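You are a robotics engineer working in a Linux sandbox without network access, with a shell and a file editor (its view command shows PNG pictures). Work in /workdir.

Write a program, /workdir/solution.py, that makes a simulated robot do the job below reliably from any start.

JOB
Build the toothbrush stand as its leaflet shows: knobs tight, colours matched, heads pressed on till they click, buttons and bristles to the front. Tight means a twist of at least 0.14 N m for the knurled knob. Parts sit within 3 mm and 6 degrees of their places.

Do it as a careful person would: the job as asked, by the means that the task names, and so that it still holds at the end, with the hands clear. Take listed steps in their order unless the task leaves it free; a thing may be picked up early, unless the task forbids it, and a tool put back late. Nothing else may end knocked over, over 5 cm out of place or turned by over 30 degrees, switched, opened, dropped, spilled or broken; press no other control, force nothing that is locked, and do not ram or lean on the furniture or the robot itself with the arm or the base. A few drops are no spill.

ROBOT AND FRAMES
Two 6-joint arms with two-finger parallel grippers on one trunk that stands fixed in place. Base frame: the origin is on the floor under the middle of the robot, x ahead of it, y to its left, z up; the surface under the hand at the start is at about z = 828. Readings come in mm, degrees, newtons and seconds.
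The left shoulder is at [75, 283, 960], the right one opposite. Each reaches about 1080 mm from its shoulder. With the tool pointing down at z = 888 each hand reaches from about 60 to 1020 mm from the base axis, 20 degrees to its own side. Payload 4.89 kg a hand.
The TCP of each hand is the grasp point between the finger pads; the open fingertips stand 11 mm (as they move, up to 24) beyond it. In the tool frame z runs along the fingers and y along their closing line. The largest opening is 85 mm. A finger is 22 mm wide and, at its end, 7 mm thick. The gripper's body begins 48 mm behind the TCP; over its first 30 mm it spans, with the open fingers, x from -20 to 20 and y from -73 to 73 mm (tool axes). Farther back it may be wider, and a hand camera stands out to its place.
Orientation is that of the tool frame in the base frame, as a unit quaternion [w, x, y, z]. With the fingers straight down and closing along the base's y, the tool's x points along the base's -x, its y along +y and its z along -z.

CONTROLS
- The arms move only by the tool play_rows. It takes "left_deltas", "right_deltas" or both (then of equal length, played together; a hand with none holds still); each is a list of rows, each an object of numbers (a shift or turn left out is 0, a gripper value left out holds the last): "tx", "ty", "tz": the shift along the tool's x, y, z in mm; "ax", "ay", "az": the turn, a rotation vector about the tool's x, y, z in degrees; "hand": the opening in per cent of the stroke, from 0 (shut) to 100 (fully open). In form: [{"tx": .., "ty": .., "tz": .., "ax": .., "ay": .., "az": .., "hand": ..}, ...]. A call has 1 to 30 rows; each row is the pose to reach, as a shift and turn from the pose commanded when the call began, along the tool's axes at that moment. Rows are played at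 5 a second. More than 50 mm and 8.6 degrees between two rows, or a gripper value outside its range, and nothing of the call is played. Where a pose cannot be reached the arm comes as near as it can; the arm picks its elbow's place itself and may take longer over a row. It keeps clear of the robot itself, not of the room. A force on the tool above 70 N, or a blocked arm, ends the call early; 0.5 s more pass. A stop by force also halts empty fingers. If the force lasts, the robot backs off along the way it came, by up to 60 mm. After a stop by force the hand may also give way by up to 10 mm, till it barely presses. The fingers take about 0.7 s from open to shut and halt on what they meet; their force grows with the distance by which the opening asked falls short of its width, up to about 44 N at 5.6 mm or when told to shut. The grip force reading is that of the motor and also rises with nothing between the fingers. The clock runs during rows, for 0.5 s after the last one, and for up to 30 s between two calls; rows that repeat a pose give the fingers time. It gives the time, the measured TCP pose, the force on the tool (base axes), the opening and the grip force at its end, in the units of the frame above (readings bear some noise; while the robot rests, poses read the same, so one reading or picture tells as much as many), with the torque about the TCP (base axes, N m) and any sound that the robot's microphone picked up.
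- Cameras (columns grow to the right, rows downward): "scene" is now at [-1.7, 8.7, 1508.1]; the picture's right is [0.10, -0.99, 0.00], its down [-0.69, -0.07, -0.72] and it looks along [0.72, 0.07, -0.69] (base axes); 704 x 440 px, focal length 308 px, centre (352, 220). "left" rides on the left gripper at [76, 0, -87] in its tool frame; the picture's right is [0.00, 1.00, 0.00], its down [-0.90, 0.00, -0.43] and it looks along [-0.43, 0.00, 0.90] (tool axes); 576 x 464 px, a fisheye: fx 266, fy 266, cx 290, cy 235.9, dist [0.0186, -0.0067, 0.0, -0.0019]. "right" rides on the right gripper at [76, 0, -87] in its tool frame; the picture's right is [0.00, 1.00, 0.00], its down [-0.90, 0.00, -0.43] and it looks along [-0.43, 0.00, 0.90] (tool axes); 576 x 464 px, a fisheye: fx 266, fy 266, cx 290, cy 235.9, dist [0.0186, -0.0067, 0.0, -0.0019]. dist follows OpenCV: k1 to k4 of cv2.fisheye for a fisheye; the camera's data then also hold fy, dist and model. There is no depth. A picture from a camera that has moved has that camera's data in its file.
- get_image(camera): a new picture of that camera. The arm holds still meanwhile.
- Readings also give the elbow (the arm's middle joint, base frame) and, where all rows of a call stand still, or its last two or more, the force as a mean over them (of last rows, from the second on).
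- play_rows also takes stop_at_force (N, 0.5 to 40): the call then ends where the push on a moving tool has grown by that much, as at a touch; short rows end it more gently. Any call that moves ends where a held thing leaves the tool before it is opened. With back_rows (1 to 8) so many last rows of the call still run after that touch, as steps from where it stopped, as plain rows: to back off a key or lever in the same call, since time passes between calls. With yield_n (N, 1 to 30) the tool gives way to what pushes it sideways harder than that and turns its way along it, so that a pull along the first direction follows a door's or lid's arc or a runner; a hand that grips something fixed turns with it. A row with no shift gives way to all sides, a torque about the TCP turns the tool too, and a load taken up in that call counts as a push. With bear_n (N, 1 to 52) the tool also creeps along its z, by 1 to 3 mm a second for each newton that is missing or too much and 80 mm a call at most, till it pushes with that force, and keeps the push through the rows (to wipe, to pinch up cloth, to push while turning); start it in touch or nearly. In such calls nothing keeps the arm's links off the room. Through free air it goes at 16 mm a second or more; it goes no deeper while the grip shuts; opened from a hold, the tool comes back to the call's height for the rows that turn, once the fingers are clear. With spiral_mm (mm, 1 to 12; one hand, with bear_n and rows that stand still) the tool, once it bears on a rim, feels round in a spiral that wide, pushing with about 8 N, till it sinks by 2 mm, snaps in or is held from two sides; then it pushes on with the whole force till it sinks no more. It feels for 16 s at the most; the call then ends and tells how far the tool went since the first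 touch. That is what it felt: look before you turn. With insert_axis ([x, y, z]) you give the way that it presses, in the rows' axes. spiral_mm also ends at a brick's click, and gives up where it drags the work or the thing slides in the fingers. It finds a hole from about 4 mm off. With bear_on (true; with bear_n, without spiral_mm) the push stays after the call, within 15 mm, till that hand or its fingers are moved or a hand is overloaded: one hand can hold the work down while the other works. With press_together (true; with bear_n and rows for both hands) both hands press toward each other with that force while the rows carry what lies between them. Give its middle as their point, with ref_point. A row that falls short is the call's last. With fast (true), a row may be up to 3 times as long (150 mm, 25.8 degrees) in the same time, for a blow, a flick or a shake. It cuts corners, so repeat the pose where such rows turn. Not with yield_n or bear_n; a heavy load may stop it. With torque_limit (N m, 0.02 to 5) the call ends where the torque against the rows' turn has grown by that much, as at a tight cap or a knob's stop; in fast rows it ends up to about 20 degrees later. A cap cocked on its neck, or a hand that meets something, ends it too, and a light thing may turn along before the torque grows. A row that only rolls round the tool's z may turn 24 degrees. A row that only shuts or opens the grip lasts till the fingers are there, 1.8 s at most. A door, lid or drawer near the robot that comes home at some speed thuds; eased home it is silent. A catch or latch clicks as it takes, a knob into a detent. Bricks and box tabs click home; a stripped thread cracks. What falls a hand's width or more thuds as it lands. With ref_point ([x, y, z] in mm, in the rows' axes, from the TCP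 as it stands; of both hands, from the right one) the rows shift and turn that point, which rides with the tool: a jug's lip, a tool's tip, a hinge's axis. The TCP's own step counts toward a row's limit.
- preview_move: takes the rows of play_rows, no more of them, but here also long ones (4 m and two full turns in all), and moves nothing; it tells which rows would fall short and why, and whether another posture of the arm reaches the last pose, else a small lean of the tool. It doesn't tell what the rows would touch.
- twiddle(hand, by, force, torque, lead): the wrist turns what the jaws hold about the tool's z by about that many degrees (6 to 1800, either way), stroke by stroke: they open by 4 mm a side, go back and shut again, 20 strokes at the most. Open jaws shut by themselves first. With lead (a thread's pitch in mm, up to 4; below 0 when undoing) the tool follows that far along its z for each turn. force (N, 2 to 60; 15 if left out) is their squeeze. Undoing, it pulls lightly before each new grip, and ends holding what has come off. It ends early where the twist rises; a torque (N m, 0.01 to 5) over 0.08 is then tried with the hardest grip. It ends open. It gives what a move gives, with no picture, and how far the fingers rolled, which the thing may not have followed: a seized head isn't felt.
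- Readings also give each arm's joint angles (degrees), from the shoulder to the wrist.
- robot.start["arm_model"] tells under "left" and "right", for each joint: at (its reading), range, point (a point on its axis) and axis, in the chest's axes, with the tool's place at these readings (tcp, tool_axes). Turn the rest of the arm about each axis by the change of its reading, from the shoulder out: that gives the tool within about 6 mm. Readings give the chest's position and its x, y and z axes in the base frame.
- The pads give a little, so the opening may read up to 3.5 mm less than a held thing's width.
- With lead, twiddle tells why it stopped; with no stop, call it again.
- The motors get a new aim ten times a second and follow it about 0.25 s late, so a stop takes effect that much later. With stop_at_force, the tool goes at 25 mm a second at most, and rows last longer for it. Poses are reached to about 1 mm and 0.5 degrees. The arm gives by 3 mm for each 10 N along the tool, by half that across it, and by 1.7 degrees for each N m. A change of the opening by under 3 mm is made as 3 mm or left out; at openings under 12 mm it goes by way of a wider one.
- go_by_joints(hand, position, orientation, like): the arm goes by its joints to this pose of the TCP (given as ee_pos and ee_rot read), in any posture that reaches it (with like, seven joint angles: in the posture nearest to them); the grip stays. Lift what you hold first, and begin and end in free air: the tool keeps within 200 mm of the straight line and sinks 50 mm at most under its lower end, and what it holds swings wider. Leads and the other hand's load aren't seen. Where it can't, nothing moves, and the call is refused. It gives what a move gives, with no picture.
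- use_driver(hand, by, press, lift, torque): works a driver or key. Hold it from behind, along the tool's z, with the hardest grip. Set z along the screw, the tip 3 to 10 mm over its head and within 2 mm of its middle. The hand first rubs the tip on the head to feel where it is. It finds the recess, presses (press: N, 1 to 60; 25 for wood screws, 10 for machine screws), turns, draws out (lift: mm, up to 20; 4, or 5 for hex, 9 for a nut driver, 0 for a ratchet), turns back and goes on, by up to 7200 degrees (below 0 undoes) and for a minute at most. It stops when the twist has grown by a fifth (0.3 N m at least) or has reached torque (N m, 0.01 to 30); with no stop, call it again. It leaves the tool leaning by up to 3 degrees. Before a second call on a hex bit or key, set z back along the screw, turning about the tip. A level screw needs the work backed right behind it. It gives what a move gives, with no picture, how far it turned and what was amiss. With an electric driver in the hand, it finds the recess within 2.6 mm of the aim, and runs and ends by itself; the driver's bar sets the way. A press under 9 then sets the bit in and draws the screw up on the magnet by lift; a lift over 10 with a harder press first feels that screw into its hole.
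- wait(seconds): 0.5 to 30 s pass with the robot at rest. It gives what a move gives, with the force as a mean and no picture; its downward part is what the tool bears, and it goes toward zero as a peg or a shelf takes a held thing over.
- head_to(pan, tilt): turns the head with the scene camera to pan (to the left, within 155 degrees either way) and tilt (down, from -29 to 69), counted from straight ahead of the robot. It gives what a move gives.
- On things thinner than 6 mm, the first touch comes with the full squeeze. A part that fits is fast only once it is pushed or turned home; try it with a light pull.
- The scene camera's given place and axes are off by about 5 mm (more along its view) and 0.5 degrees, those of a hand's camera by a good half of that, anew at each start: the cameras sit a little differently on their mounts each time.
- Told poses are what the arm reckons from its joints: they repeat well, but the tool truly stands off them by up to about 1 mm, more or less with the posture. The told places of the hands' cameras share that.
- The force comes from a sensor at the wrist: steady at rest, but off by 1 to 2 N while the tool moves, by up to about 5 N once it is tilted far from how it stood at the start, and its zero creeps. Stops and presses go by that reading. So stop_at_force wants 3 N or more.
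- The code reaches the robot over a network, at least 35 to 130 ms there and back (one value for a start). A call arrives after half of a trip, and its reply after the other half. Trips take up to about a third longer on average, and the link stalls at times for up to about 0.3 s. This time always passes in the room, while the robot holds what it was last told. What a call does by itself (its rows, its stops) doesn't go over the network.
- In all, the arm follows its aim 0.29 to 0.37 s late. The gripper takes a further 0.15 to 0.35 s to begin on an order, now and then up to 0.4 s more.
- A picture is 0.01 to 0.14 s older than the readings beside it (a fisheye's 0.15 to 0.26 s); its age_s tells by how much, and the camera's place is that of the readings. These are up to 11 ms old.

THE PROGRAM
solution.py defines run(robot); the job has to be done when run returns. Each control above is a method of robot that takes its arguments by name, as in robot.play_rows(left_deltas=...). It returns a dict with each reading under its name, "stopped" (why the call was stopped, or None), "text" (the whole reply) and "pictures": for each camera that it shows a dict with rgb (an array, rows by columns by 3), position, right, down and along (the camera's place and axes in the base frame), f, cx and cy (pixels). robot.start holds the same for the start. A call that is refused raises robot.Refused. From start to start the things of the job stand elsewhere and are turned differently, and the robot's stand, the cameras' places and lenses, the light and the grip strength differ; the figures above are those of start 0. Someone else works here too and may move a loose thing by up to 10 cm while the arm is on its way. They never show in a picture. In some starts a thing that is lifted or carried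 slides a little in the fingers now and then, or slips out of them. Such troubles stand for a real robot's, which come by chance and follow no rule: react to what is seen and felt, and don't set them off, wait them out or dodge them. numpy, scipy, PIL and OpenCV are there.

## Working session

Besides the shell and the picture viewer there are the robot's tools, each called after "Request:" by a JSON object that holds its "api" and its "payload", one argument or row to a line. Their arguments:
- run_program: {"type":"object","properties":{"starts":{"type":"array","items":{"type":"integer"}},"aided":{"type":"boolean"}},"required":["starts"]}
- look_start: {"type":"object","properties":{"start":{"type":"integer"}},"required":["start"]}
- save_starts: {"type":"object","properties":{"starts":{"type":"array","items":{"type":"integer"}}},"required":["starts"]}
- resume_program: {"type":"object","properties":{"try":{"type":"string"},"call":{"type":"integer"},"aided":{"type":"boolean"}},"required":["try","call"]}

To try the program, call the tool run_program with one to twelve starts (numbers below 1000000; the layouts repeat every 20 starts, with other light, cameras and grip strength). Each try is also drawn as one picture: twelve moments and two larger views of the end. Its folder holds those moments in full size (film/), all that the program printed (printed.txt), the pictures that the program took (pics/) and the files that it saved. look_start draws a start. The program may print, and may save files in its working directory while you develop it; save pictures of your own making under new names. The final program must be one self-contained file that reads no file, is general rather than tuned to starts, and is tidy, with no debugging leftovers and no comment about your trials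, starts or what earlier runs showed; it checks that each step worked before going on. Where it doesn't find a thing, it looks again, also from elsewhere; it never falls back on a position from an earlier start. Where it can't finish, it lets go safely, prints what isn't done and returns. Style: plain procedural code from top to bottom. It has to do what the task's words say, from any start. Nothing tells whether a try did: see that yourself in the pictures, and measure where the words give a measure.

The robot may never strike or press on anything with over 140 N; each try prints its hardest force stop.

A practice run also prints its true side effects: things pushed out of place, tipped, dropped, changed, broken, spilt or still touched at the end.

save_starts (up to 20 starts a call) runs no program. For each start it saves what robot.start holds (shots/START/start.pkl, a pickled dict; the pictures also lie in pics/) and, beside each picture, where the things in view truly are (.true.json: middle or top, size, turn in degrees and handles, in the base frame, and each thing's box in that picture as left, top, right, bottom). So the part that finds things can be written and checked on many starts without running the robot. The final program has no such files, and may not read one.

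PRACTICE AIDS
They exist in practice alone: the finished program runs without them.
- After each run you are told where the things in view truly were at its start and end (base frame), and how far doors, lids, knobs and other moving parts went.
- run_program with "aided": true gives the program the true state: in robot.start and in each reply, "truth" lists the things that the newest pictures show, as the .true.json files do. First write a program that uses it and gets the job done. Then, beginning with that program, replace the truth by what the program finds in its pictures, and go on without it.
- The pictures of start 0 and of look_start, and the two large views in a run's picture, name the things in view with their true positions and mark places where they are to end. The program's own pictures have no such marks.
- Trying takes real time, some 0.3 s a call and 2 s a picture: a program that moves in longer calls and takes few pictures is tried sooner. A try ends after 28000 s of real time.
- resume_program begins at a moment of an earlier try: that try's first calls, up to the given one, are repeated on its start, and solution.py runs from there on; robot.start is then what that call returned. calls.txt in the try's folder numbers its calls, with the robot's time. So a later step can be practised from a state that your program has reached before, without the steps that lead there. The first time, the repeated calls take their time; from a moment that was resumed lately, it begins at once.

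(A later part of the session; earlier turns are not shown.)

```bash
cd /workdir && cat src/a_head.py src/c_move.py src/dev.txt
```

```text
"""Builds the toothbrush stand: spacers, rack plate, knobs, handles, heads, beaker.

Lengths are in mm, angles in degrees, forces in N. A pose is [x, y, z, yaw, tilt]: the tool
points down, is tilted about its closing line (towards its camera's side) and then yawed.
"""
import itertools
import re

import cv2
import numpy as np
from scipy.ndimage import maximum_filter1d
from scipy.optimize import least_squares
from scipy.spatial.transform import Rotation

# The kit. Places on the base run along it from the middle of its four discs.
BASE_THICK = 22.5
DISCS = (-67.5, -22.5, 22.5, 67.5)
DISC_RADIUS = 18.5
RODS = (-106.0, 106.0)
ROD_HEIGHT = 74.5
RING = 159.0
PLATE_HOLE = 14.2
TRAY_FLOOR = 4.0
TRAY_HALF = (130.0, 100.0)
TRAY_RIM = 18.0
BARE_DEPTH = 265.0  # from the counter's edge; other things stand behind that
LEAFLET_LEAN = 33.0
LABEL_HALF_ANGLE = 20.0
BUTTON_AT, BUTTON_RADIUS = (0.0, -13.5, 92.0), 3.2
BRUSH_AT, BRUSH_SIZE = (0.0, 1.5, 61.0), (6.3, 12.5)
SIZE = {  # radius and height
    "spacer": (7.5, 55.0), "knob": (11.0, 18.0), "beaker": (28.0, 85.0),
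    "handle": (13.0, 150.0), "head": (6.8, 68.0), "plate": (24.0, 8.0),
}
PROFILE = {  # heights and radii of the coloured bodies
    "handle": ((0, 13.0), (108, 13.0), (129, 9.6)),
    "head": ((0, 6.5), (14, 7.0), (30, 4.9), (42, 3.5), (50, 3.1)),
    "beaker": ((0, 28.0), (85, 28.0)),
}
SEAT = {  # how high a part's foot is set above the base, and how far above that it meets its rod, hole or ring
    "spacer": (0.0, 74.5), "plate": (55.0, 19.5), "knob": (68.5, 6.0),
    "handle": (0.0, 63.0), "head": (143.0, 7.0), "beaker": (0.0, 5.0),
}
GRASP = {  # the height at which a part is taken, how far beyond the TCP that lies, and its width there
    "spacer": (42.0, 5.0, 16.0), "plate": (10.0, 12.5, 48.0), "knob": (12.0, 15.0, 22.0),
    "handle": (103.0, 5.0, 26.0), "head": (55.0, 1.0, 13.0), "beaker": (68.0, 5.0, 56.0),
}
FALLEN_GRASPS = {  # the heights at which a lying part may be taken, the best first
    "spacer": (42, 30, 52, 13, 3), "knob": (17, 9, 1), "handle": (103, 80, 55, 30, 8),
    "head": (19,), "beaker": (68, 45, 17, 82, 3),
}
TRAVEL = {"head": 13.0, "knob": 5.5}  # how much farther a seated part is pressed or screwed
HOLDERS = {"handle": (17.5, 22.0), "head": (2.5, 16.0)}  # radius and height of what holds them in their tray
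COLOURS = ("blue", "pink", "green", "orange")
HUES = {  # middle hue, its tolerance, least saturation, and how far glare may shift the hue
    "blue": (225, 25, 0.40, 0), "pink": (340, 24, 0.16, -22), "green": (112, 40, 0.28, 0),
    "orange": (20, 14, 0.70, 10), "teal": (174, 18, 0.35, 0), "bristle": (200, 13, 0.35, 0),
    "bamboo": (42, 10, 0.33, 12), "wood": (25, 10, 0.22, 29), "warm": (35, 19, 0.33, 10),
}

# The robot.
UPPER_ARM, FOREARM, ARM_OFFSET, WRIST, TOOL = 425.0, 392.2, 134.0, 100.0, 242.0
STROKE = 85.0
CARRY_STEP = 20.0
CAMERA = np.array([76.0, 0.0, -87.0])
SIDE = {"left": 1, "right": -1}
UP = np.array([0.0, 0.0, 1.0])

state = {}


class Trouble(Exception):
    """A step did not work."""


# ---------------------------------------------------------------- geometry

def heading(angle):
    return np.array([np.cos(np.radians(angle)), np.sin(np.radians(angle)), 0.0])


def wrap(angle):
    return (angle + 180.0) % 360.0 - 180.0


def bearing(vector):
    return np.degrees(np.arctan2(vector[1], vector[0]))


def unit(vectors):
    return vectors / (np.linalg.norm(vectors, axis=-1, keepdims=True) + 1e-9)


def yaw_axes(yaw):
    return np.stack([heading(yaw), heading(yaw + 90), UP], 1)


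def lying_axes(direction):
    return np.stack([heading(direction + 90), UP, heading(direction)], 1)


def tool_axes(pose):
    c, s = np.cos(np.radians(pose[4])), np.sin(np.radians(pose[4]))
    return yaw_axes(pose[3]) @ np.array([[-c, 0, -s], [0, 1, 0], [s, 0, -c]])


def make_pose(point, yaw, tilt=0.0):
    return np.array([point[0], point[1], point[2], yaw, tilt], float)


def raised(pose, height):
    return pose + np.array([0, 0, height, 0, 0])


def upright(part):
    return part["axes"][2, 2] > 0.95


def middle_of(part):
    return part["at"] + part["axes"][:, 2] * SIZE[part["kind"]][1] / 2


def turn_over(part):
    part.update(at=2 * middle_of(part) - part["at"], axes=part["axes"] * (1, -1, -1))


def yaw_of(part):
    return bearing(part["axes"][:, 0])


def name_of(part):
    return " ".join(filter(None, (part.get("colour"), part["kind"])))


def on_base(along, height=0.0, across=0.0):
    """A point given in the frame of the stand's base; across is positive towards its back."""
    base = state["base"]
    return base["at"] + yaw_axes(base["yaw"]) @ np.array([along, across, height])


# ---------------------------------------------------------------- moving

def call(name, **arguments):
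    try:
        state["reply"] = getattr(state["robot"], name)(**arguments)
    except state["robot"].Refused as refusal:
        raise Trouble("the robot refused: %s" % refusal)
    if re.search("heard:.*(snap|click)", state["reply"]["text"]):
        state["clicked"] = True
    return state["reply"]


def measured(hand):
    """The TCP's place and the tool's axes, as last read."""
    reply = state["reply"]
    w, x, y, z = reply[hand + "_ee_rot"]
    return np.array(reply[hand + "_ee_pos"], float), Rotation.from_quat([x, y, z, w]).as_matrix()


def pose_of(hand):
    place, axes = measured(hand)
    joints = state["reply"][hand + "_joint angles"]
    rough = (joints[6] - joints[0]) * SIDE[hand]
    yaw = rough + wrap(np.degrees(np.arctan2(-axes[0, 1], axes[1, 1])) - rough)
    return make_pose(place, yaw, np.degrees(np.arctan2(-axes[:, 2] @ heading(yaw), -axes[2, 2])))


def opening_of(hand):
    return float(np.clip(state["reply"][hand + "_opening"], 0, STROKE))


def force_on(hand):
    return np.array(state["reply"][hand + "_contact_force"], float)


def make_row(shift, turn=(0, 0, 0)):
    return dict(zip(("tx", "ty", "tz", "ax", "ay", "az"), map(float, np.r_[shift, turn])))


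def play(hand, rows, **options):
    return call("play_rows", **{hand + "_deltas": rows}, **options)


def play_poses(hand, poses, opening=None, **options):
    """Plays the poses as rows; returns why the arm was stopped, or None."""
    for first in range(0, len(poses), 30):
        place, axes = measured(hand)
        rows = [make_row(axes.T @ (pose[:3] - place),
                         Rotation.from_matrix(axes.T @ tool_axes(pose)).as_rotvec(degrees=True))
                for pose in poses[first:first + 30]]
        if opening is not None:
            rows[0]["hand"] = 100 * opening / STROKE
        if play(hand, rows, **options)["stopped"]:
            return state["reply"]["stopped"]
    return None


def spaced(waypoints, step, turn=8.0):
    """Poses along the waypoints, at most a step or a turn apart."""
    waypoints = np.array(waypoints)
    legs = np.diff(waypoints, axis=0)
    lengths = np.maximum(np.linalg.norm(legs[:, :3], axis=1) / step, np.linalg.norm(legs[:, 3:], axis=1) / turn)
    poses = []
    for start, leg, length in zip(waypoints, legs, lengths):
        count = int(np.ceil(length))
        poses += [start + leg * k / count for k in range(1, count + 1)]
    return poses or [waypoints[-1]]


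def glide(hand, waypoints, opening=None, step=35.0, **options):
    """Moves through the waypoints and comes to rest."""
    start = pose_of(hand)
    poses = [start] + spaced([start] + list(waypoints), step)
    if len(poses) > 3:
        poses[1:-1] = [0.7 * poses[0] + 0.3 * poses[1]] + poses[1:-1] + [0.3 * poses[-2] + 0.7 * poses[-1]]
    stopped = play_poses(hand, poses[1:] + poses[-1:], opening, **options)
    if stopped:
        raise Trouble("the %s hand was stopped: %s" % (hand, stopped))


def shift(hand, by, step=5.0, **options):
    """Shifts the tool in a straight line; returns why it was stopped, or None."""
    by = measured(hand)[1].T @ np.asarray(by, float)
    count = int(np.clip(np.ceil(np.linalg.norm(by) / step), 1, 29))
    rows = [make_row(by * k / count) for k in range(1, count + 1)]
    return play(hand, rows + rows[-1:], **options)["stopped"]


def set_opening(hand, opening):
    """Opens or shuts the fingers; returns the opening reached."""
    play(hand, [{"hand": 100 * opening / STROKE}] * 2)
    return opening_of(hand)


def carried(hand):
    """Balls that cover what the hand holds."""
    return np.concatenate([np.zeros((0, 4))] + [load_shape(part) for part in state["parts"] if part.get("held") == hand])


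def within_reach(hand, pose, spare=15.0):
    """The pose, drawn in towards the shoulder as far as the arm's reach asks."""
    pose = pose.copy()
    inward = state["shoulder"][hand][:2] - pose[:2]
    for _ in range(30):
        if arm_shape(hand, pose)[0] >= spare:
            break
        pose[:2] += 10 * inward / np.linalg.norm(inward)
    return pose


def low_ways(hand, start, goal, balls, blocks):
    """Ways on which a load stays low and over flat ground, so that a fall does little harm; the best comes first."""
    blocks = np.r_[blocks, [block((state["edge"] + BARE_DEPTH + 100, 0, state["table"]), (100, 900, 60))]]
    tracks, ways = [[goal]], []
    for lane in (start[0], goal[0], *(state["edge"] + np.arange(50, 236, 30))):
        tracks.append([np.r_[lane, start[1:]], np.r_[lane, goal[1:]], goal])
    for track in tracks:
        poses = np.array([start] + spaced([start] + track, CARRY_STEP))
        poses[:, 2] = lowest = min(start[2], goal[2])
        poses[[0, -1], 2] = start[2], goal[2]
        for pose in poses[1:-1]:
            while pose[2] < lowest + 220:
                lacking = 22 - clearance(hand, pose, balls, blocks)[1]
                if lacking <= 0:
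                    break
                pose[2] += max(6, lacking)
        heights = np.minimum(np.maximum.accumulate(poses[:, 2]), np.maximum.accumulate(poses[::-1, 2])[::-1])
        poses[:, 2] = maximum_filter1d(heights, 3)
        uneven = room_at(poses[:, :3] * (1, 1, 0) + UP * state["table"], blocks) < 18
        risk = poses[:, 2] - lowest + 30 + 2 * np.maximum(state["edge"] + 80 - poses[:, 0], 0) + 100 * uneven
        ways.append((risk.sum(), list(poses) + [goal]))
    return [way for _, way in sorted(ways, key=lambda way: way[0])]


def travel(hand, goal, opening=None):
    """Goes to the goal by a way that keeps arm, gripper and load clear of everything known."""
    start, blocks = pose_of(hand), obstacles()
    load = carried(hand)
    balls = np.r_[gripper_shape(opening_of(hand)), load]
    if opening is not None and abs(opening - opening_of(hand)) > 3:
        balls = np.r_[balls, gripper_shape(opening)]
    ends = [clearance(hand, pose, balls, blocks) for pose in (start, goal)]
    if ends[1][0] < -12:
        raise Trouble("the %s hand cannot reach there" % hand)
    least_spare = min(0.0, ends[0][0], ends[1][0]) - 1
    ways, detours = low_ways(hand, start, goal, balls, blocks) if len(load) else [[goal]], []
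    margin, step = (16.0, CARRY_STEP) if len(load) else (25.0, 45.0)
    for height in max(start[2], goal[2]) + np.array([0, 25, 50, 80, 120, 160, 220]):
        above = [within_reach(hand, raised(pose, height - pose[2]), 3) for pose in (start, goal)]
        middle = (above[0] + above[1]) / 2
        middle[:2] += 0.2 * (state["shoulder"][hand][:2] * (1, 0) - middle[:2])
        ways.append(above + [goal])
        (detours if len(load) else ways).append([above[0], middle, above[1], goal])  # it may leave the counter
        detours.append([above[0], *(np.array(above) * (1, 1, 1, 1, 0)), above[1], goal])  # it turns untilted
    best = (-np.inf, None)
    for way in ways + detours:
        worst = np.inf
        for pose in spaced([start] + way, 16, 8):
            spare, gap = clearance(hand, pose, balls, blocks)
            wanted = min([margin] + [end[1] + 0.15 * np.linalg.norm(pose[:3] - at[:3])
                                     for end, at in zip(ends, (start, goal))])
            worst = min(worst, gap - wanted, -100 if spare < least_spare else np.inf)
            if worst <= best[0]:
                break
        if worst > best[0]:
            best = (worst, way)
        if best[0] > -1:
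            break
    if best[0] < -18:
        raise Trouble("no clear way for the %s hand" % hand)
    glide(hand, best[1], opening, step)


import pickle,inspect as _insp,time as _time
OUT=open('out.txt','w'); KEPT=[]; FITS=[]
def say(*a): _print(f"{state['reply']['time']:6.1f}",*a,file=OUT); OUT.flush()
def r1(x,n=1): return np.round(np.asarray(x,float),n).tolist()
def dump(): pickle.dump(dict(views=KEPT,truth=state['robot'].start.get('truth'),mount=state['mount'],trays=state['trays'],table=state['table'],edge=state.get('edge'),holders=state['holders']),open('data.pkl','wb'))
def look(camera):
    r=state["robot"].get_image(camera=camera); picture=r["pictures"][camera]; state['LT']=r.get('truth')
    v=make_view(picture) if camera == "scene" else hand_view(camera, picture)
    k={a:b for a,b in v.items() if a not in('rgb','free')}
    k.update(png=cv2.imencode('.png',picture['rgb'],[cv2.IMWRITE_PNG_COMPRESSION,1])[1],free=np.packbits(v['free']>0),truth=r.get('truth'),hand=camera,time=state['reply']['time'],
             tag='/'.join(f.function for f in _insp.stack(0)[1:3]),part=state.get('DEVPART'),parts=pickle.loads(pickle.dumps(state['parts'])),base=dict(state.get('base',{})))
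    KEPT.append(k); return v
def true_of(part):
    c=[t for t in (state.get('LT') or []) if part['kind'] in t['name'] and part.get('colour','') in t['name'] and 'tray' not in t['name']]
    if not c or 'at' not in part: return ''
    mid=part['at']+part['axes'][:,2]*SIZE[part['kind']][1]/2
    t=min(c,key=lambda t:np.linalg.norm(t['centre']-mid))
    return f"err {r1(mid-t['centre'])} yaw {wrap(yaw_of(part)-t['yaw']):.1f} lean {np.degrees(np.arccos(min(1,part['axes'][2,2]))):.1f}/{t['tilt']}"
def fits():
    s=' '.join(f'{a:.2f}({b})' for a,b in (FITS if len(FITS)<7 else FITS[:3]+FITS[-3:])); FITS.clear(); return s
def hook(name,after):
    f=globals()[name]
    def g(*a,**k):
        try: r=f(*a,**k)
        except Trouble as e: say('  !',name,e,fits()); raise
        after(r,*a,**k); return r
    globals()[name]=g
def status(h): return f"{r1(pose_of(h))} F={r1(force_on(h))} op={opening_of(h):.1f}"
def _call(r,name,**k):
    extra=[l for l in r['text'].split('\n') if l and not any(l.startswith(p) for p in('time','left_','right_','chest','head ','truth','left joints allow','right joints allow'))]
    extra=[l for l in extra if 'changed by as much as was asked' not in l]
    if extra: say('    >',name,extra)
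    if name=='twiddle': say('    twiddled',status(k['hand']),r[k['hand']+'_ft_torque'])
hook('call',_call)
LAST=[None]
hook('fit_outline',lambda r,*a,**k:(FITS.append((r[2],r[3])),LAST.__setitem__(0,r[0])))
hook('fit_mount',lambda r,h,v:(FITS.clear(),say('mount',h,r,r1(state['mount'][h],2),r1(state['base']['at']),round(state['base']['yaw'],2))))
hook('spot_tray',lambda r,*a:say('tray',r and (r1(r['at']),r['yaw'])))
hook('find_upright',lambda r,v,p,*a:say(' find',name_of(p),r,r1(p.get('at',0)),true_of(p),fits(),f'v{len(KEPT)-1}'))
hook('measure_grip',lambda r,v,p:say(' grip',r1(p['grip'][0]),true_of(p),fits(),f'v{len(KEPT)-1}'))
hook('follow_stand',lambda r,*a:say(' stand',r,r1(state['base']['at']),round(state['base']['yaw'],2),fits()))
hook('inspect',lambda r,v,p:say(' inspect',name_of(p),p['placed'],p['done'],r1(p['at']-seat_target(p)[0]),true_of(p),'z',round(LAST[0][2]-seat_target(p)[0][2],1),fits(),f'v{len(KEPT)-1}'))
hook('aim',lambda r,v,p:p['kind']=='head' and say(' aim',r1(r-seat_target(p)[0]),fits()))
hook('find_lying',lambda r,v,p,*a:say(' lying',name_of(p),r,r1(p.get('at',0)),r1(p['axes'][:,2],2) if r else '',true_of(p),fits(),f'v{len(KEPT)-1}'))
hook('examine',lambda r,p:say(' examined',r,true_of(p),r1(p['axes'][:,2],2)))
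hook('choose_grip',lambda r,p,t:say(' plan',r and (r[0],r1(r[1],0),round(r[3]),r1(r[2][0],0),r[2][3])))
hook('poise',lambda r,p,f,*a:say(' poise miss',r1(f-in_hand(p)),status(p['held'])))
hook('feel_down',lambda r,p,l,f:say(' down',f,'N left',round(r,1),status(p['held'])))
hook('take',lambda r,h,*a:say(' took',r,status(h)))
hook('roll',lambda r,h,by,**k:k and say('  roll',round(by),status(h),r[h+'_ft_torque'],r[h+'_gripper_force']))
hook('press_head',lambda r,p:say(' pressed',status(p['held'])))
hook('label_yaw',lambda r,v,p:(FITS.clear(),say(' label',None if r is None else round(wrap(r-state['base']['yaw']),1),true_of(dict(p,axes=yaw_axes(r or 0))),f'v{len(KEPT)-1}')))
hook('bristle_yaw',lambda r,v,p:say(' facing',r,true_of(dict(p,axes=yaw_axes(r or 0)))))
hook('travel',lambda r,*a,**k:None)
_print=print
def print(*a,**k):
    if not k: say('PRINT',*a)
    if isinstance(a[-1],Exception) and not isinstance(a[-1],Trouble): say('BUG',''.join(__import__('traceback').format_exception(a[-1])))
    _print(*a,**k)
_install=install
def install(part,along):
    state['DEVPART']=[p is part for p in state['parts']].index(True); say('INSTALL',name_of(part),along,f'cpu {_time.process_time():.0f}'); _install(part,along); dump()
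_recover=recover
def recover(part): say('RECOVER',status(state['working'])); _recover(part)
_run=run
def run(robot):
    try: _run(robot); say('END')
    finally: dump()
hook('draw_out',lambda r,p:say(' drawn out',status(state['working'])))
hook('hooking_pose',lambda r,p,w:say(' hook',r[0],r1(r[1]),r1(w,2)))
```

```bash
cd /workdir && cat src/b_arm.py src/e_world.py; ls runs | tail -15; cat runs/034*/out.txt | cut -c1-400 | tail -20
```

```text
# ---------------------------------------------------------------- arm and room model

def arm_azimuth(hand, wrist):
    """The way the arm points when its wrist is at that place."""
    out = wrist - state["shoulder"][hand]
    return bearing(out) + SIDE[hand] * np.degrees(np.arcsin(ARM_OFFSET / max(np.hypot(out[0], out[1]), ARM_OFFSET + 1)))


def arm_shape(hand, pose):
    """Returns the reach to spare (below 0: out of reach) and balls that cover the arm."""
    axes, shoulder = tool_axes(pose), state["shoulder"][hand]
    wrist = pose[:3] - TOOL * axes[:, 2]
    azimuth = arm_azimuth(hand, wrist)
    normal = heading(azimuth + 90)
    link = np.cross(axes[:, 2], normal)
    link /= np.linalg.norm(link)
    knuckle = wrist - WRIST * link
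    forearm_end = knuckle + SIDE[hand] * ARM_OFFSET * normal
    span = forearm_end - shoulder
    length = np.linalg.norm(span)
    roll = np.degrees(np.arctan2(link @ axes[:, 1], -link @ axes[:, 0]))
    roll = abs(pose[3] - azimuth + wrap(-roll - pose[3] + azimuth))
    spare = min(UPPER_ARM + FOREARM - 6 - length, length - 250, 5 * (170 - roll))
    foot = min((length ** 2 + UPPER_ARM ** 2 - FOREARM ** 2) / (2 * length), UPPER_ARM)
    elbow = shoulder + (span * foot + np.cross(span, normal) * np.sqrt(UPPER_ARM ** 2 - foot ** 2)) / length
    centres = [wrist, knuckle, (knuckle + forearm_end) / 2]
    centres += [forearm_end + (elbow - forearm_end) * k for k in (0, 0.15, 0.3, 0.45)]
    return spare, np.c_[centres, np.full(len(centres), 52.0)]


def fingertip(opening):
    """How far the fingertips stand beyond the TCP."""
    return np.sqrt(57.15 ** 2 - (opening / 2 - 5.4) ** 2) - 32.6


def gripper_shape(opening):
    """Balls (x, y, z, radius) that cover the gripper, in the tool frame."""
    opening = round(opening)
    if opening not in state["shapes"]:
        half, tip = opening / 2, fingertip(opening)
        knee = np.array([57 + 0.11 * opening, -64 - 0.28 * opening])
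        rods = [  # from (y, z), to (y, z), radius, half width
            ((half + 3.5, tip - 3.5), (half + 3.5, tip - 36), 3.5, 8),
            ((half + 9, tip - 9), (half + 9, tip - 36), 4, 6),
            ((half + 9, tip - 43), (half + 27, tip - 51), 6.5, 9),
            ((half + 27, tip - 51), knee, 6.5, 9),
            ((half + 8, tip - 46), (14, -80), 6, 14),
            (knee, (30, -84), 6.5, 3),
            ((6, -59), (32, -84), 10, 11),
        ]
        balls = []
        for start, end, radius, width in rods:
            count = int(np.hypot(*np.subtract(end, start)) / radius) + 2
            for y, z in np.linspace(start, end, count):
                balls += [(x, s * y, z, radius) for x in (-width, 0, width) for s in (-1, 1)]
        balls += [(x, y, -110, 12) for x in (-27, 0, 27) for y in (-20, 20)]
        balls += [(0, 0, z, 41) for z in (-125, -150, -175, -200)]
        balls += [(-46, y, z, 13) for y in (-9, 9) for z in (-92, -105, -118)]
        balls += [(78, 0, -100, 21), (55, 0, -114, 11)]
        state["shapes"][opening] = np.array(balls, float)
    return state["shapes"][opening]


def block(centre, half, yaw=0.0, corner=0.0, axes=None):
    """An obstacle: a box whose upright edges may be rounded."""
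    axes = yaw_axes(yaw) if axes is None else axes
    return np.r_[centre, axes.ravel(), half, corner]


def post(foot, radius, height, axes=np.eye(3)):
    return block(foot + axes[:, 2] * height / 2, (radius, radius, height / 2), corner=radius, axes=axes)


def distances(points, blocks):
    """Signed distance of each point (columns) from each block (rows)."""
    local = np.abs((points[None] - blocks[:, None, :3]) @ blocks[:, 3:12].reshape(-1, 3, 3))
    corner = blocks[:, None, 15]
    beyond = local - blocks[:, None, 12:15]
    flat = beyond[..., :2] + corner[..., None]
    side = np.linalg.norm(np.maximum(flat, 0), axis=2) + np.minimum(flat.max(2), 0) - corner
    top = beyond[..., 2]
    return np.hypot(np.maximum(side, 0), np.maximum(top, 0)) + np.minimum(np.maximum(side, top), 0)


def clearance(hand, pose, balls, blocks):
    """Returns the reach to spare and the least gap (30 at most) between arm, gripper or load and the blocks."""
    spare, arm = arm_shape(hand, pose)
    centres = pose[:3] + balls[:, :3] @ tool_axes(pose).T
    gap = min(30.0, (distances(arm[:, :3], blocks) - arm[:, 3]).min())
    near = blocks[distances(centres[::7], blocks).min(1) < 130]
    if len(near):
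        gap = min(gap, (distances(centres, near) - balls[:, 3]).min())
    return spare, gap


# ---------------------------------------------------------------- what stands where
# A part is a dict: kind, colour, at (the middle of its foot), axes (x along the stand's row, z its
# own axis) and, as the job goes on: along (its place on the base), held (by which hand), grip,
# lost, fallen, placed (on its seat), fast (pressed home or turned right) and done.

def parts_of(kind, **having):
    return [part for part in state["parts"]
            if part["kind"] == kind and all(part.get(key, False) == value for key, value in having.items())]


def part_blocks(part):
    radius, height = SIZE[part["kind"]]
    at, axes = part["at"], part["axes"]
    if part["kind"] == "plate":
        return [block(at + axes[:, 2] * height / 2, (120, radius, height / 2), axes=axes)]
    if part["kind"] == "handle":
        return [post(at, radius, 116, axes), post(at, 11, 130, axes), post(at, 2.5, height, axes)]
    if part["kind"] == "head":
        return [post(at, radius, height, axes), block(at + axes @ (0, -6, 61), (7, 5, 7), axes=axes)]
    return [post(at, radius, height, axes)]


def load_shape(part):
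    """Balls that cover a held part, in the tool frame."""
    radius, height = SIZE[part["kind"]]
    if part["kind"] == "plate":
        points, radius = [(x, y, 4) for x in range(-115, 116, 10) for y in (-19, 0, 19)], 5.0
    else:
        points = [(0, 0, z) for z in np.linspace(0.7 * radius, height - radius, int(height / radius) + 1)]
    offset, axes = part["grip"]
    return np.c_[offset + np.array(points) @ axes.T, np.full(len(points), radius)]


def base_block():
    return block(on_base(36, -BASE_THICK / 2), (162, 45, BASE_THICK / 2), state["base"]["yaw"])


def tray_block(hand):
    tray = state["trays"][hand]
    return block(tray["at"], TRAY_HALF + (100,), tray["yaw"])


def floor_under(points):
    """The height of the counter, tray floor, base or fitted plate under the points."""
    flat = np.reshape(points, (-1, 3)) * (1, 1, 0) + UP * (state["table"] + 1)
    floor = np.full(len(flat), state["table"])
    supports = [(tray_block(hand), TRAY_FLOOR) for hand in state["trays"]]
    supports.append((base_block(), BASE_THICK))
    if parts_of("plate", placed=True):
        supports.append((block(on_base(0), (120, 24, 50), state["base"]["yaw"]), BASE_THICK + SEAT["handle"][1]))
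    for support, height in supports:
        floor[distances(flat, support[None])[0] < 0] = state["table"] + height
    return floor.reshape(np.shape(points)[:-1])


def rim_through(part):
    """The yaw of the tray's rim that the part is wedged on, or None if it stands free."""
    tray = state["trays"]["left"]
    beyond = np.abs((part["at"] - tray["at"]) @ yaw_axes(tray["yaw"]))[:2] - TRAY_HALF
    if part["kind"] == "spacer" and upright(part) and -6.5 < beyond.max() < 3:
        return tray["yaw"] + 90 * (beyond[0] > beyond[1])
    return None


def other(hand):
    return "right" if hand == "left" else "left"


BEHIND_TRAY = {"left": ((-65, 265), (235, 100, 215)), "right": ((110, 190), (190, 50, 90))}


def obstacles(without=()):
    """What the hands keep clear of: all that is known, and the room behind and beside the trays."""
    table = state["table"]
    blocks = [block((900, 0, table - 200), (520, 1500, 200))]
    if "base" in state:
        blocks += [base_block(), post(on_base(RING), 32, 5)] + [post(on_base(along), 3, ROD_HEIGHT) for along in RODS]
        blocks += [post(on_base(along), 3, 9) for along in DISCS] + state["holders"] + state["busy"]
    for part in state["parts"]:
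        if "at" in part and not part.get("held") and not any(part is left_out for left_out in without):
            blocks += part_blocks(part)
    for hand, tray in state["trays"].items():
        axes = yaw_axes(tray["yaw"])
        for centre, half in (((-128, 0), (2, 100, TRAY_RIM)), ((128, 0), (2, 100, TRAY_RIM)),
                             ((0, -98), (130, 2, TRAY_RIM)), ((0, 98), (130, 2, TRAY_RIM)),
                             ((0, 0), TRAY_HALF + (TRAY_FLOOR,)), ((0, 330), (320, 100, 215)), BEHIND_TRAY[hand]):
            blocks.append(block(tray["at"] + axes[:, :2] @ centre, half, axes=axes))
        if "room" in tray:  # this tray has two pegs and two rests for the plate; the leaflet leans back beside it
            blocks += [post(tray["at"] + axes @ (-90, across, 0), 3.5, TRAY_RIM) for across in (-55, 0)]
            blocks += [block(tray["at"] + axes @ (along, 64, 0), (5, 28, TRAY_RIM), axes=axes) for along in (-70, 70)]
            leaning = axes @ Rotation.from_euler("x", 90 - LEAFLET_LEAN, degrees=True).as_matrix()
            middle = tray["at"] + axes @ (-200 - tray["room"], -130, 0) + leaning @ (0, 148, -90)
            blocks.append(block(middle, (200, 148, 90), axes=leaning))
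    return np.array(blocks)


def room_at(points, blocks):
    """How far points on the floor are from whatever stands up from it."""
    standing = blocks[blocks[:, 2] + blocks[:, 14] > state["table"] + TRAY_FLOOR + 1]
    return distances(points + UP * 12, standing).min(0)


def park(hand):
    travel(hand, make_pose((380, 400 * SIDE[hand], state["table"] + 320), 0))


def use(hand):
    """Gets the other hand out of the way."""
    if state["working"] != hand:
        park(other(hand))
        state["working"] = hand


def viewpoint(hand, point, distance, yaw, tilt=0.0):
    """A free pose within reach whose tool points at the point from about that far away."""
    pose = make_pose(point, yaw, tilt)
    pose[:3] -= distance * tool_axes(pose)[:, 2]
    blocks = obstacles()
    balls = np.r_[gripper_shape(STROKE), carried(hand)]
    for height in range(0, 260, 15):
        tried = within_reach(hand, raised(pose, height), 25)
        if clearance(hand, tried, balls, blocks)[1] > 22:
            break
    return tried


def look_around(hand, point, looks):
    """Views of a point; each look is a yaw (inwards for either hand), a tilt and a distance."""
    use(hand)
    views = []
    for yaw, tilt, distance in looks:
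        pose = viewpoint(hand, point, distance, yaw * SIDE[hand], tilt)
        if arm_shape(hand, pose)[0] > 0:
            travel(hand, pose, None if len(carried(hand)) else STROKE)
            views.append(look(hand))
    if not views:
        raise Trouble("the %s hand cannot look there" % hand)
    return views
030_start150
030_start151
030_start152
030_start154
030_start155
032_start148
032_start151
032_start154
032_start200
032_start201
032_start209
032_start210
032_start213
033_start154
034_start154
 175.9  find plate True [618.0, 72.3, 842.1]  0.73(686) v-1
 175.9  hook left [619.3, 105.4, 870.6, -100.5, -25.0] [-0.98, 0.18, -0.0]
 181.5   shift [-0.0, -0.0, -18.0] stopped in row 4 (left hand): the force on the tool changed by as much as was asked; the commanded pose now lies on the row's line, as far along as the tool got [619.0, 105.9, 874.4, -100.3, -25.1] F=[0.1, 0.1, 0.6] op=0.0 [([615.0, 74.0, 845.0], 145)]
 183.2   shift [-13.8, 2.6, -0.0] None [605.3, 108.3, 874.2, -100.3, -25.1] F=[0.9, -0.3, 1.2] op=0.0 [([615.0, 74.0, 845.0], 145)]
 184.7   shift [-0.0, -0.0, -9.0] stopped in row 3 (left hand): the force on the tool changed by as much as was asked; the commanded pose now lies on the row's line, as far along as the tool got [605.4, 108.4, 866.1, -100.3, -25.1] F=[0.5, -0.3, 1.7] op=0.0 [([615.0, 74.0, 845.0], 145)]
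 186.3   shift [-13.8, 2.6, -0.0] None [591.8, 111.2, 865.9, -100.3, -25.1] F=[0.7, -0.1, 1.4] op=0.0 [([613.0, 74.0, 844.0], 147)]
 187.7   shift [-0.0, -0.0, -9.0] stopped in row 3 (left hand): the force on the tool changed by as much as was asked; the commanded pose now lies on the row's line, as far along as the tool got [591.8, 110.8, 859.5, -100.3, -25.1] F=[0.6, 0.0, 1.2] op=0.0 [([614.0, 74.0, 845.0], 146)]
 189.3   shift [-13.8, 2.6, -0.0] None [578.4, 113.5, 859.8, -100.3, -25.1] F=[0.8, -0.2, 1.2] op=0.0 [([614.0, 74.0, 845.0], 146)]
 190.7  drawn out [578.2, 113.2, 900.5, -100.3, -25.1] F=[0.6, 0.6, 0.8] op=0.0
 190.7 PRINT Not done: plate, knob, knob, blue handle, pink handle, green handle, orange handle, blue head, pink head, green head, orange head, beaker
 190.7 END
```

```bash
cd /workdir && cp -r src old/src14 && cat ed.py && grep -n "GRASP\[" src/*.py && grep -n "cramped" src/*.py | cut -c1-170 && cat src/g_survey.py
```

```text
def sub(f,a,b):
    f=f if '/' in f or not f[1]=='_' or f[0]=='t' else 'src/'+f
    s=open(f).read(); assert s.count(a)==1,(f,a,s.count(a)); open(f,'w').write(s.replace(a,b))
src/h_plan.py:11:    return GRASP[part["kind"]][2] + (9 if part.get("cramped") else usual)
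src/h_plan.py:17:    height, depth, width = GRASP[kind]
src/i_handle.py:22:    return opening_of(part["held"]) > (2.5 if part["kind"] in HOLDERS else GRASP[part["kind"]][2] - 4.5)
src/i_handle.py:63:    if not -3.6 < set_opening(hand, 0) - GRASP[part["kind"]][2] < 4:
src/z_drop.py:15:            rows[k]['hand']=min(100,(GRASP[p['kind']][2]+9)/.85); play(hand,rows); set_opening(hand,0)
src/h_plan.py:11:    return GRASP[part["kind"]][2] + (9 if part.get("cramped") else usual)
src/h_plan.py:27:        tilts = (0, -10, 10, -20, 20, -30, 30, -38) + (38, 46) * part.get("cramped", False)
src/h_plan.py:36:    asides = (0, -5, 5) if part.get("cramped") else (0,)  # how far off the pads' middle the part may be
src/h_plan.py:206:        laid = dict(part, at=spot + UP * radius - heading(way) * length / 2, axes=lying_axes(way), cramped=False)
src/i_handle.py:417:    for cramped, targets in itertools.product((False, True), choices):
src/i_handle.py:418:        part["cramped"] = cramped


# ---------------------------------------------------------------- surveying

CALIBRATION_LOOKS = ((0, 0, 170), (0, -28, 140), (70, 0, 115), (100, 22, 120),
                     (0, 12, 115), (-70, 25, 120), (-120, 0, 115), (-40, -15, 125))
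TRAY_LOOKS = {"left": ((0, 0, 150), (70, 0, 150), (-20, -20, 170)),
              "right": ((0, -20, 190), (40, -30, 170), (-40, -30, 170))}
SEARCH_LOOKS = ((0, -15, 200), (65, 0, 180), (-50, -20, 180))
SEAT_LOOKS = ((40, -20, 120), (-40, -20, 120))
CLOSE_LOOKS = ((135, -25, 120), (45, -25, 120), (0, 10, 110), (-45, -25, 120), (-135, -25, 120))


def find_base():
    """Finds the base roughly, with the head's camera or else with a hand's."""
    base = spot_base(make_view(state["robot"].start["pictures"]["scene"]))
    for hand, sideways in (("right", 0), ("left", 0), ("right", -200), ("left", 200)):
        if base is None:
            base = spot_base(look_around(hand, (720, sideways, state["table"]), ((0, 0, 330),))[0])
    if base is None:
        raise Trouble("the base was not found")
    state["base"] = base


def calibrate(hand):
    """Looks at the discs from many sides to find the camera's true place on the hand."""
    for _ in range(3):
        views = look_around(hand, on_base(0), CALIBRATION_LOOKS[:1])
        state["base"] = spot_base(views[0]) or state["base"]
        if fit_mount(hand, views + look_around(hand, on_base(0), CALIBRATION_LOOKS[1:])):
            return
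    raise Trouble("the base could not be measured")


def survey_tray(hand, colour, parts):
    """Finds the tray on the hand's side of the base, and the parts in it."""
    views, tray = [], None
    for aside, ahead in ((280, 0), (340, -90), (220, 90)):
        if tray is None:
            point = on_base(36) + (ahead, SIDE[hand] * aside, 0)
            views += look_around(hand, point, ((0, -10, 270),))
            tray = spot_tray(views, point, colour)
    if tray is None:
        raise Trouble("the %s tray was not found" % hand)
    state["trays"][hand] = tray
    if hand == "left":
        tray["room"] = bare_reach(views, tray["at"], tray["yaw"] + 180, TRAY_HALF[0] + 16)
        state["edge"] = tray["at"][0] - bare_reach(views, tray["at"], 180, TRAY_HALF[1] + 12)
    views = look_around(hand, tray["at"] + UP * (10 if hand == "left" else 60), TRAY_LOOKS[hand])
    for part in parts:
        near = tray["at"] + UP * (TRAY_RIM if part["kind"] == "plate" else 0)
        part["last seen"] = near
        part["lost"] = not find_upright(views, part, near, 140)
        if part["kind"] in HOLDERS and not part["lost"]:
            state["holders"].append(post(part["at"], *HOLDERS[part["kind"]]))


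def face_by_row(parts):
    """Handles and heads that stand in a row in their tray face across that row."""
    standing = [part for part in parts if "at" in part]
    tray = yaw_axes(state["trays"]["right"]["yaw"])
    slopes = []
    for first, second in itertools.combinations(standing, 2):
        along, across, _ = (first["at"] - second["at"]) @ tray
        if first["kind"] == second["kind"] and abs(across) < 0.1 * abs(along):
            slopes.append(np.degrees(np.arctan(across / along)))
    for part in standing:
        part["axes"] = tray @ yaw_axes(np.median(slopes) if slopes else 0.0)


def survey():
    """Calibrates both hands' cameras on the base and finds the trays and all the parts."""
    brushes = parts_of("handle") + parts_of("head")
    others = [part for kind in ("plate", "beaker", "spacer", "knob") for part in parts_of(kind)]
    find_base()
    calibrate("right")
    survey_tray("right", "grey", brushes)
    face_by_row(brushes)
    calibrate("left")
    survey_tray("left", "black", others)
    for part in state["parts"]:
        if part["lost"]:
            search(part)


def nearer_hand(point):
    spare = {hand: arm_shape(hand, make_pose(np.r_[point[:2], state["table"] + 200], 0))[0] for hand in state["mount"]}
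    return state["working"] if spare[state["working"]] > 60 else max(spare, key=spare.get)


def examine(part):
    """Looks at a roughly found part from all round: just where it is, which end is which, where it faces."""
    kind, middle = part["kind"], middle_of(part)
    views, blocks = look_around(nearer_hand(middle), middle, CLOSE_LOOKS), obstacles([part])
    views = [view for view in views if distances(np.linspace(view["place"], middle + 8 * UP, 60), blocks).min() > 0] or views
    if not (find_standing(views, part, middle, 25) or find_lying(views, part, middle, 25)):
        part.setdefault("missed", []).append(middle)
        return False
    if kind == "knob" or (kind == "beaker" and not upright(part)):
        foot, top = (end_darkness(views, part, height) for height in (0, SIZE[kind][1]))
        if (top > foot) == (kind == "knob"):
            turn_over(part)
    moved = part.get("fallen") or np.linalg.norm(part["at"] - part["last seen"]) > 4
    if kind in ("handle", "head") and upright(part) and moved:
        yaw = (label_yaw if kind == "handle" else bristle_yaw)(views, part)
        part["axes"] = part["axes"] if yaw is None else yaw_axes(yaw)
    return True


def search(part):
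    """Looks for a part where it was last seen, then all over the work area; returns whether it was found."""
    last = part["last seen"] = part.pop("at", part["last seen"])
    sweep = [on_base(36) + (ahead, aside, 0) for ahead in (-140, 90) for aside in (-460, -230, 0, 230, 420)]
    points = [last] + sorted(sweep, key=lambda point: np.linalg.norm(point - last))
    points.insert(3, last)
    for point in points:
        point = np.r_[point[:2], state["table"] + 40]
        try:
            views = look_around(nearer_hand(point), point, SEARCH_LOOKS)
            if any(find(views, part, point, 150) and examine(part) for find in (find_standing, find_lying)):
                part.update(lost=False, fallen=not upright(part))
                return True
        except Trouble as trouble:
            print("Looking elsewhere:", trouble)
        part.pop("at", None)
    return False


def follow_stand(views, guesses=()):
    """Measures the stand anew, from where it was and from any guesses; returns whether the views showed it."""
    base = state["base"]
    before = base["at"], yaw_axes(base["yaw"])
    fits = [fit_outline(views, stand_outline, *guess, (8, 8, 0, 0, 0, 3), (6, 3, 1.5)) for guess in (before, *guesses)]
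    at, axes, _, count = max(fits, key=lambda fit: fit[3])
    if count < 45:
        return False
    base["at"], base["yaw"] = at, bearing(axes[:, 0])
    for part in state["parts"]:
        if part.get("placed"):
            part["at"] = at + axes @ before[1].T @ (part["at"] - before[0])
            part["axes"] = axes @ before[1].T @ part["axes"]
    return True


def locate_stand(hand):
    """Looks for the stand from farther off, in case it has been moved; returns the views taken."""
    views, level = [], UP * SEAT["plate"][0]
    for yaw in (0, 50, -50):
        views += look_around(hand, on_base(36) + level + (30, 0, 0), ((yaw, -20, 170),))
        if parts_of("plate", placed=True):
            ends = heading(state["base"]["yaw"])
            guesses = [(at - level, yaw_axes(bearing(axes[:, 0] * (axes[:, 0] @ ends))))
                       for at, axes in spot_plate(views, on_base(0) + level, 110)]
        else:
            guesses = [(base["at"], yaw_axes(base["yaw"])) for base in [spot_base(views[-1])] if base]
        if follow_stand(views, guesses):
            break
    return views
```

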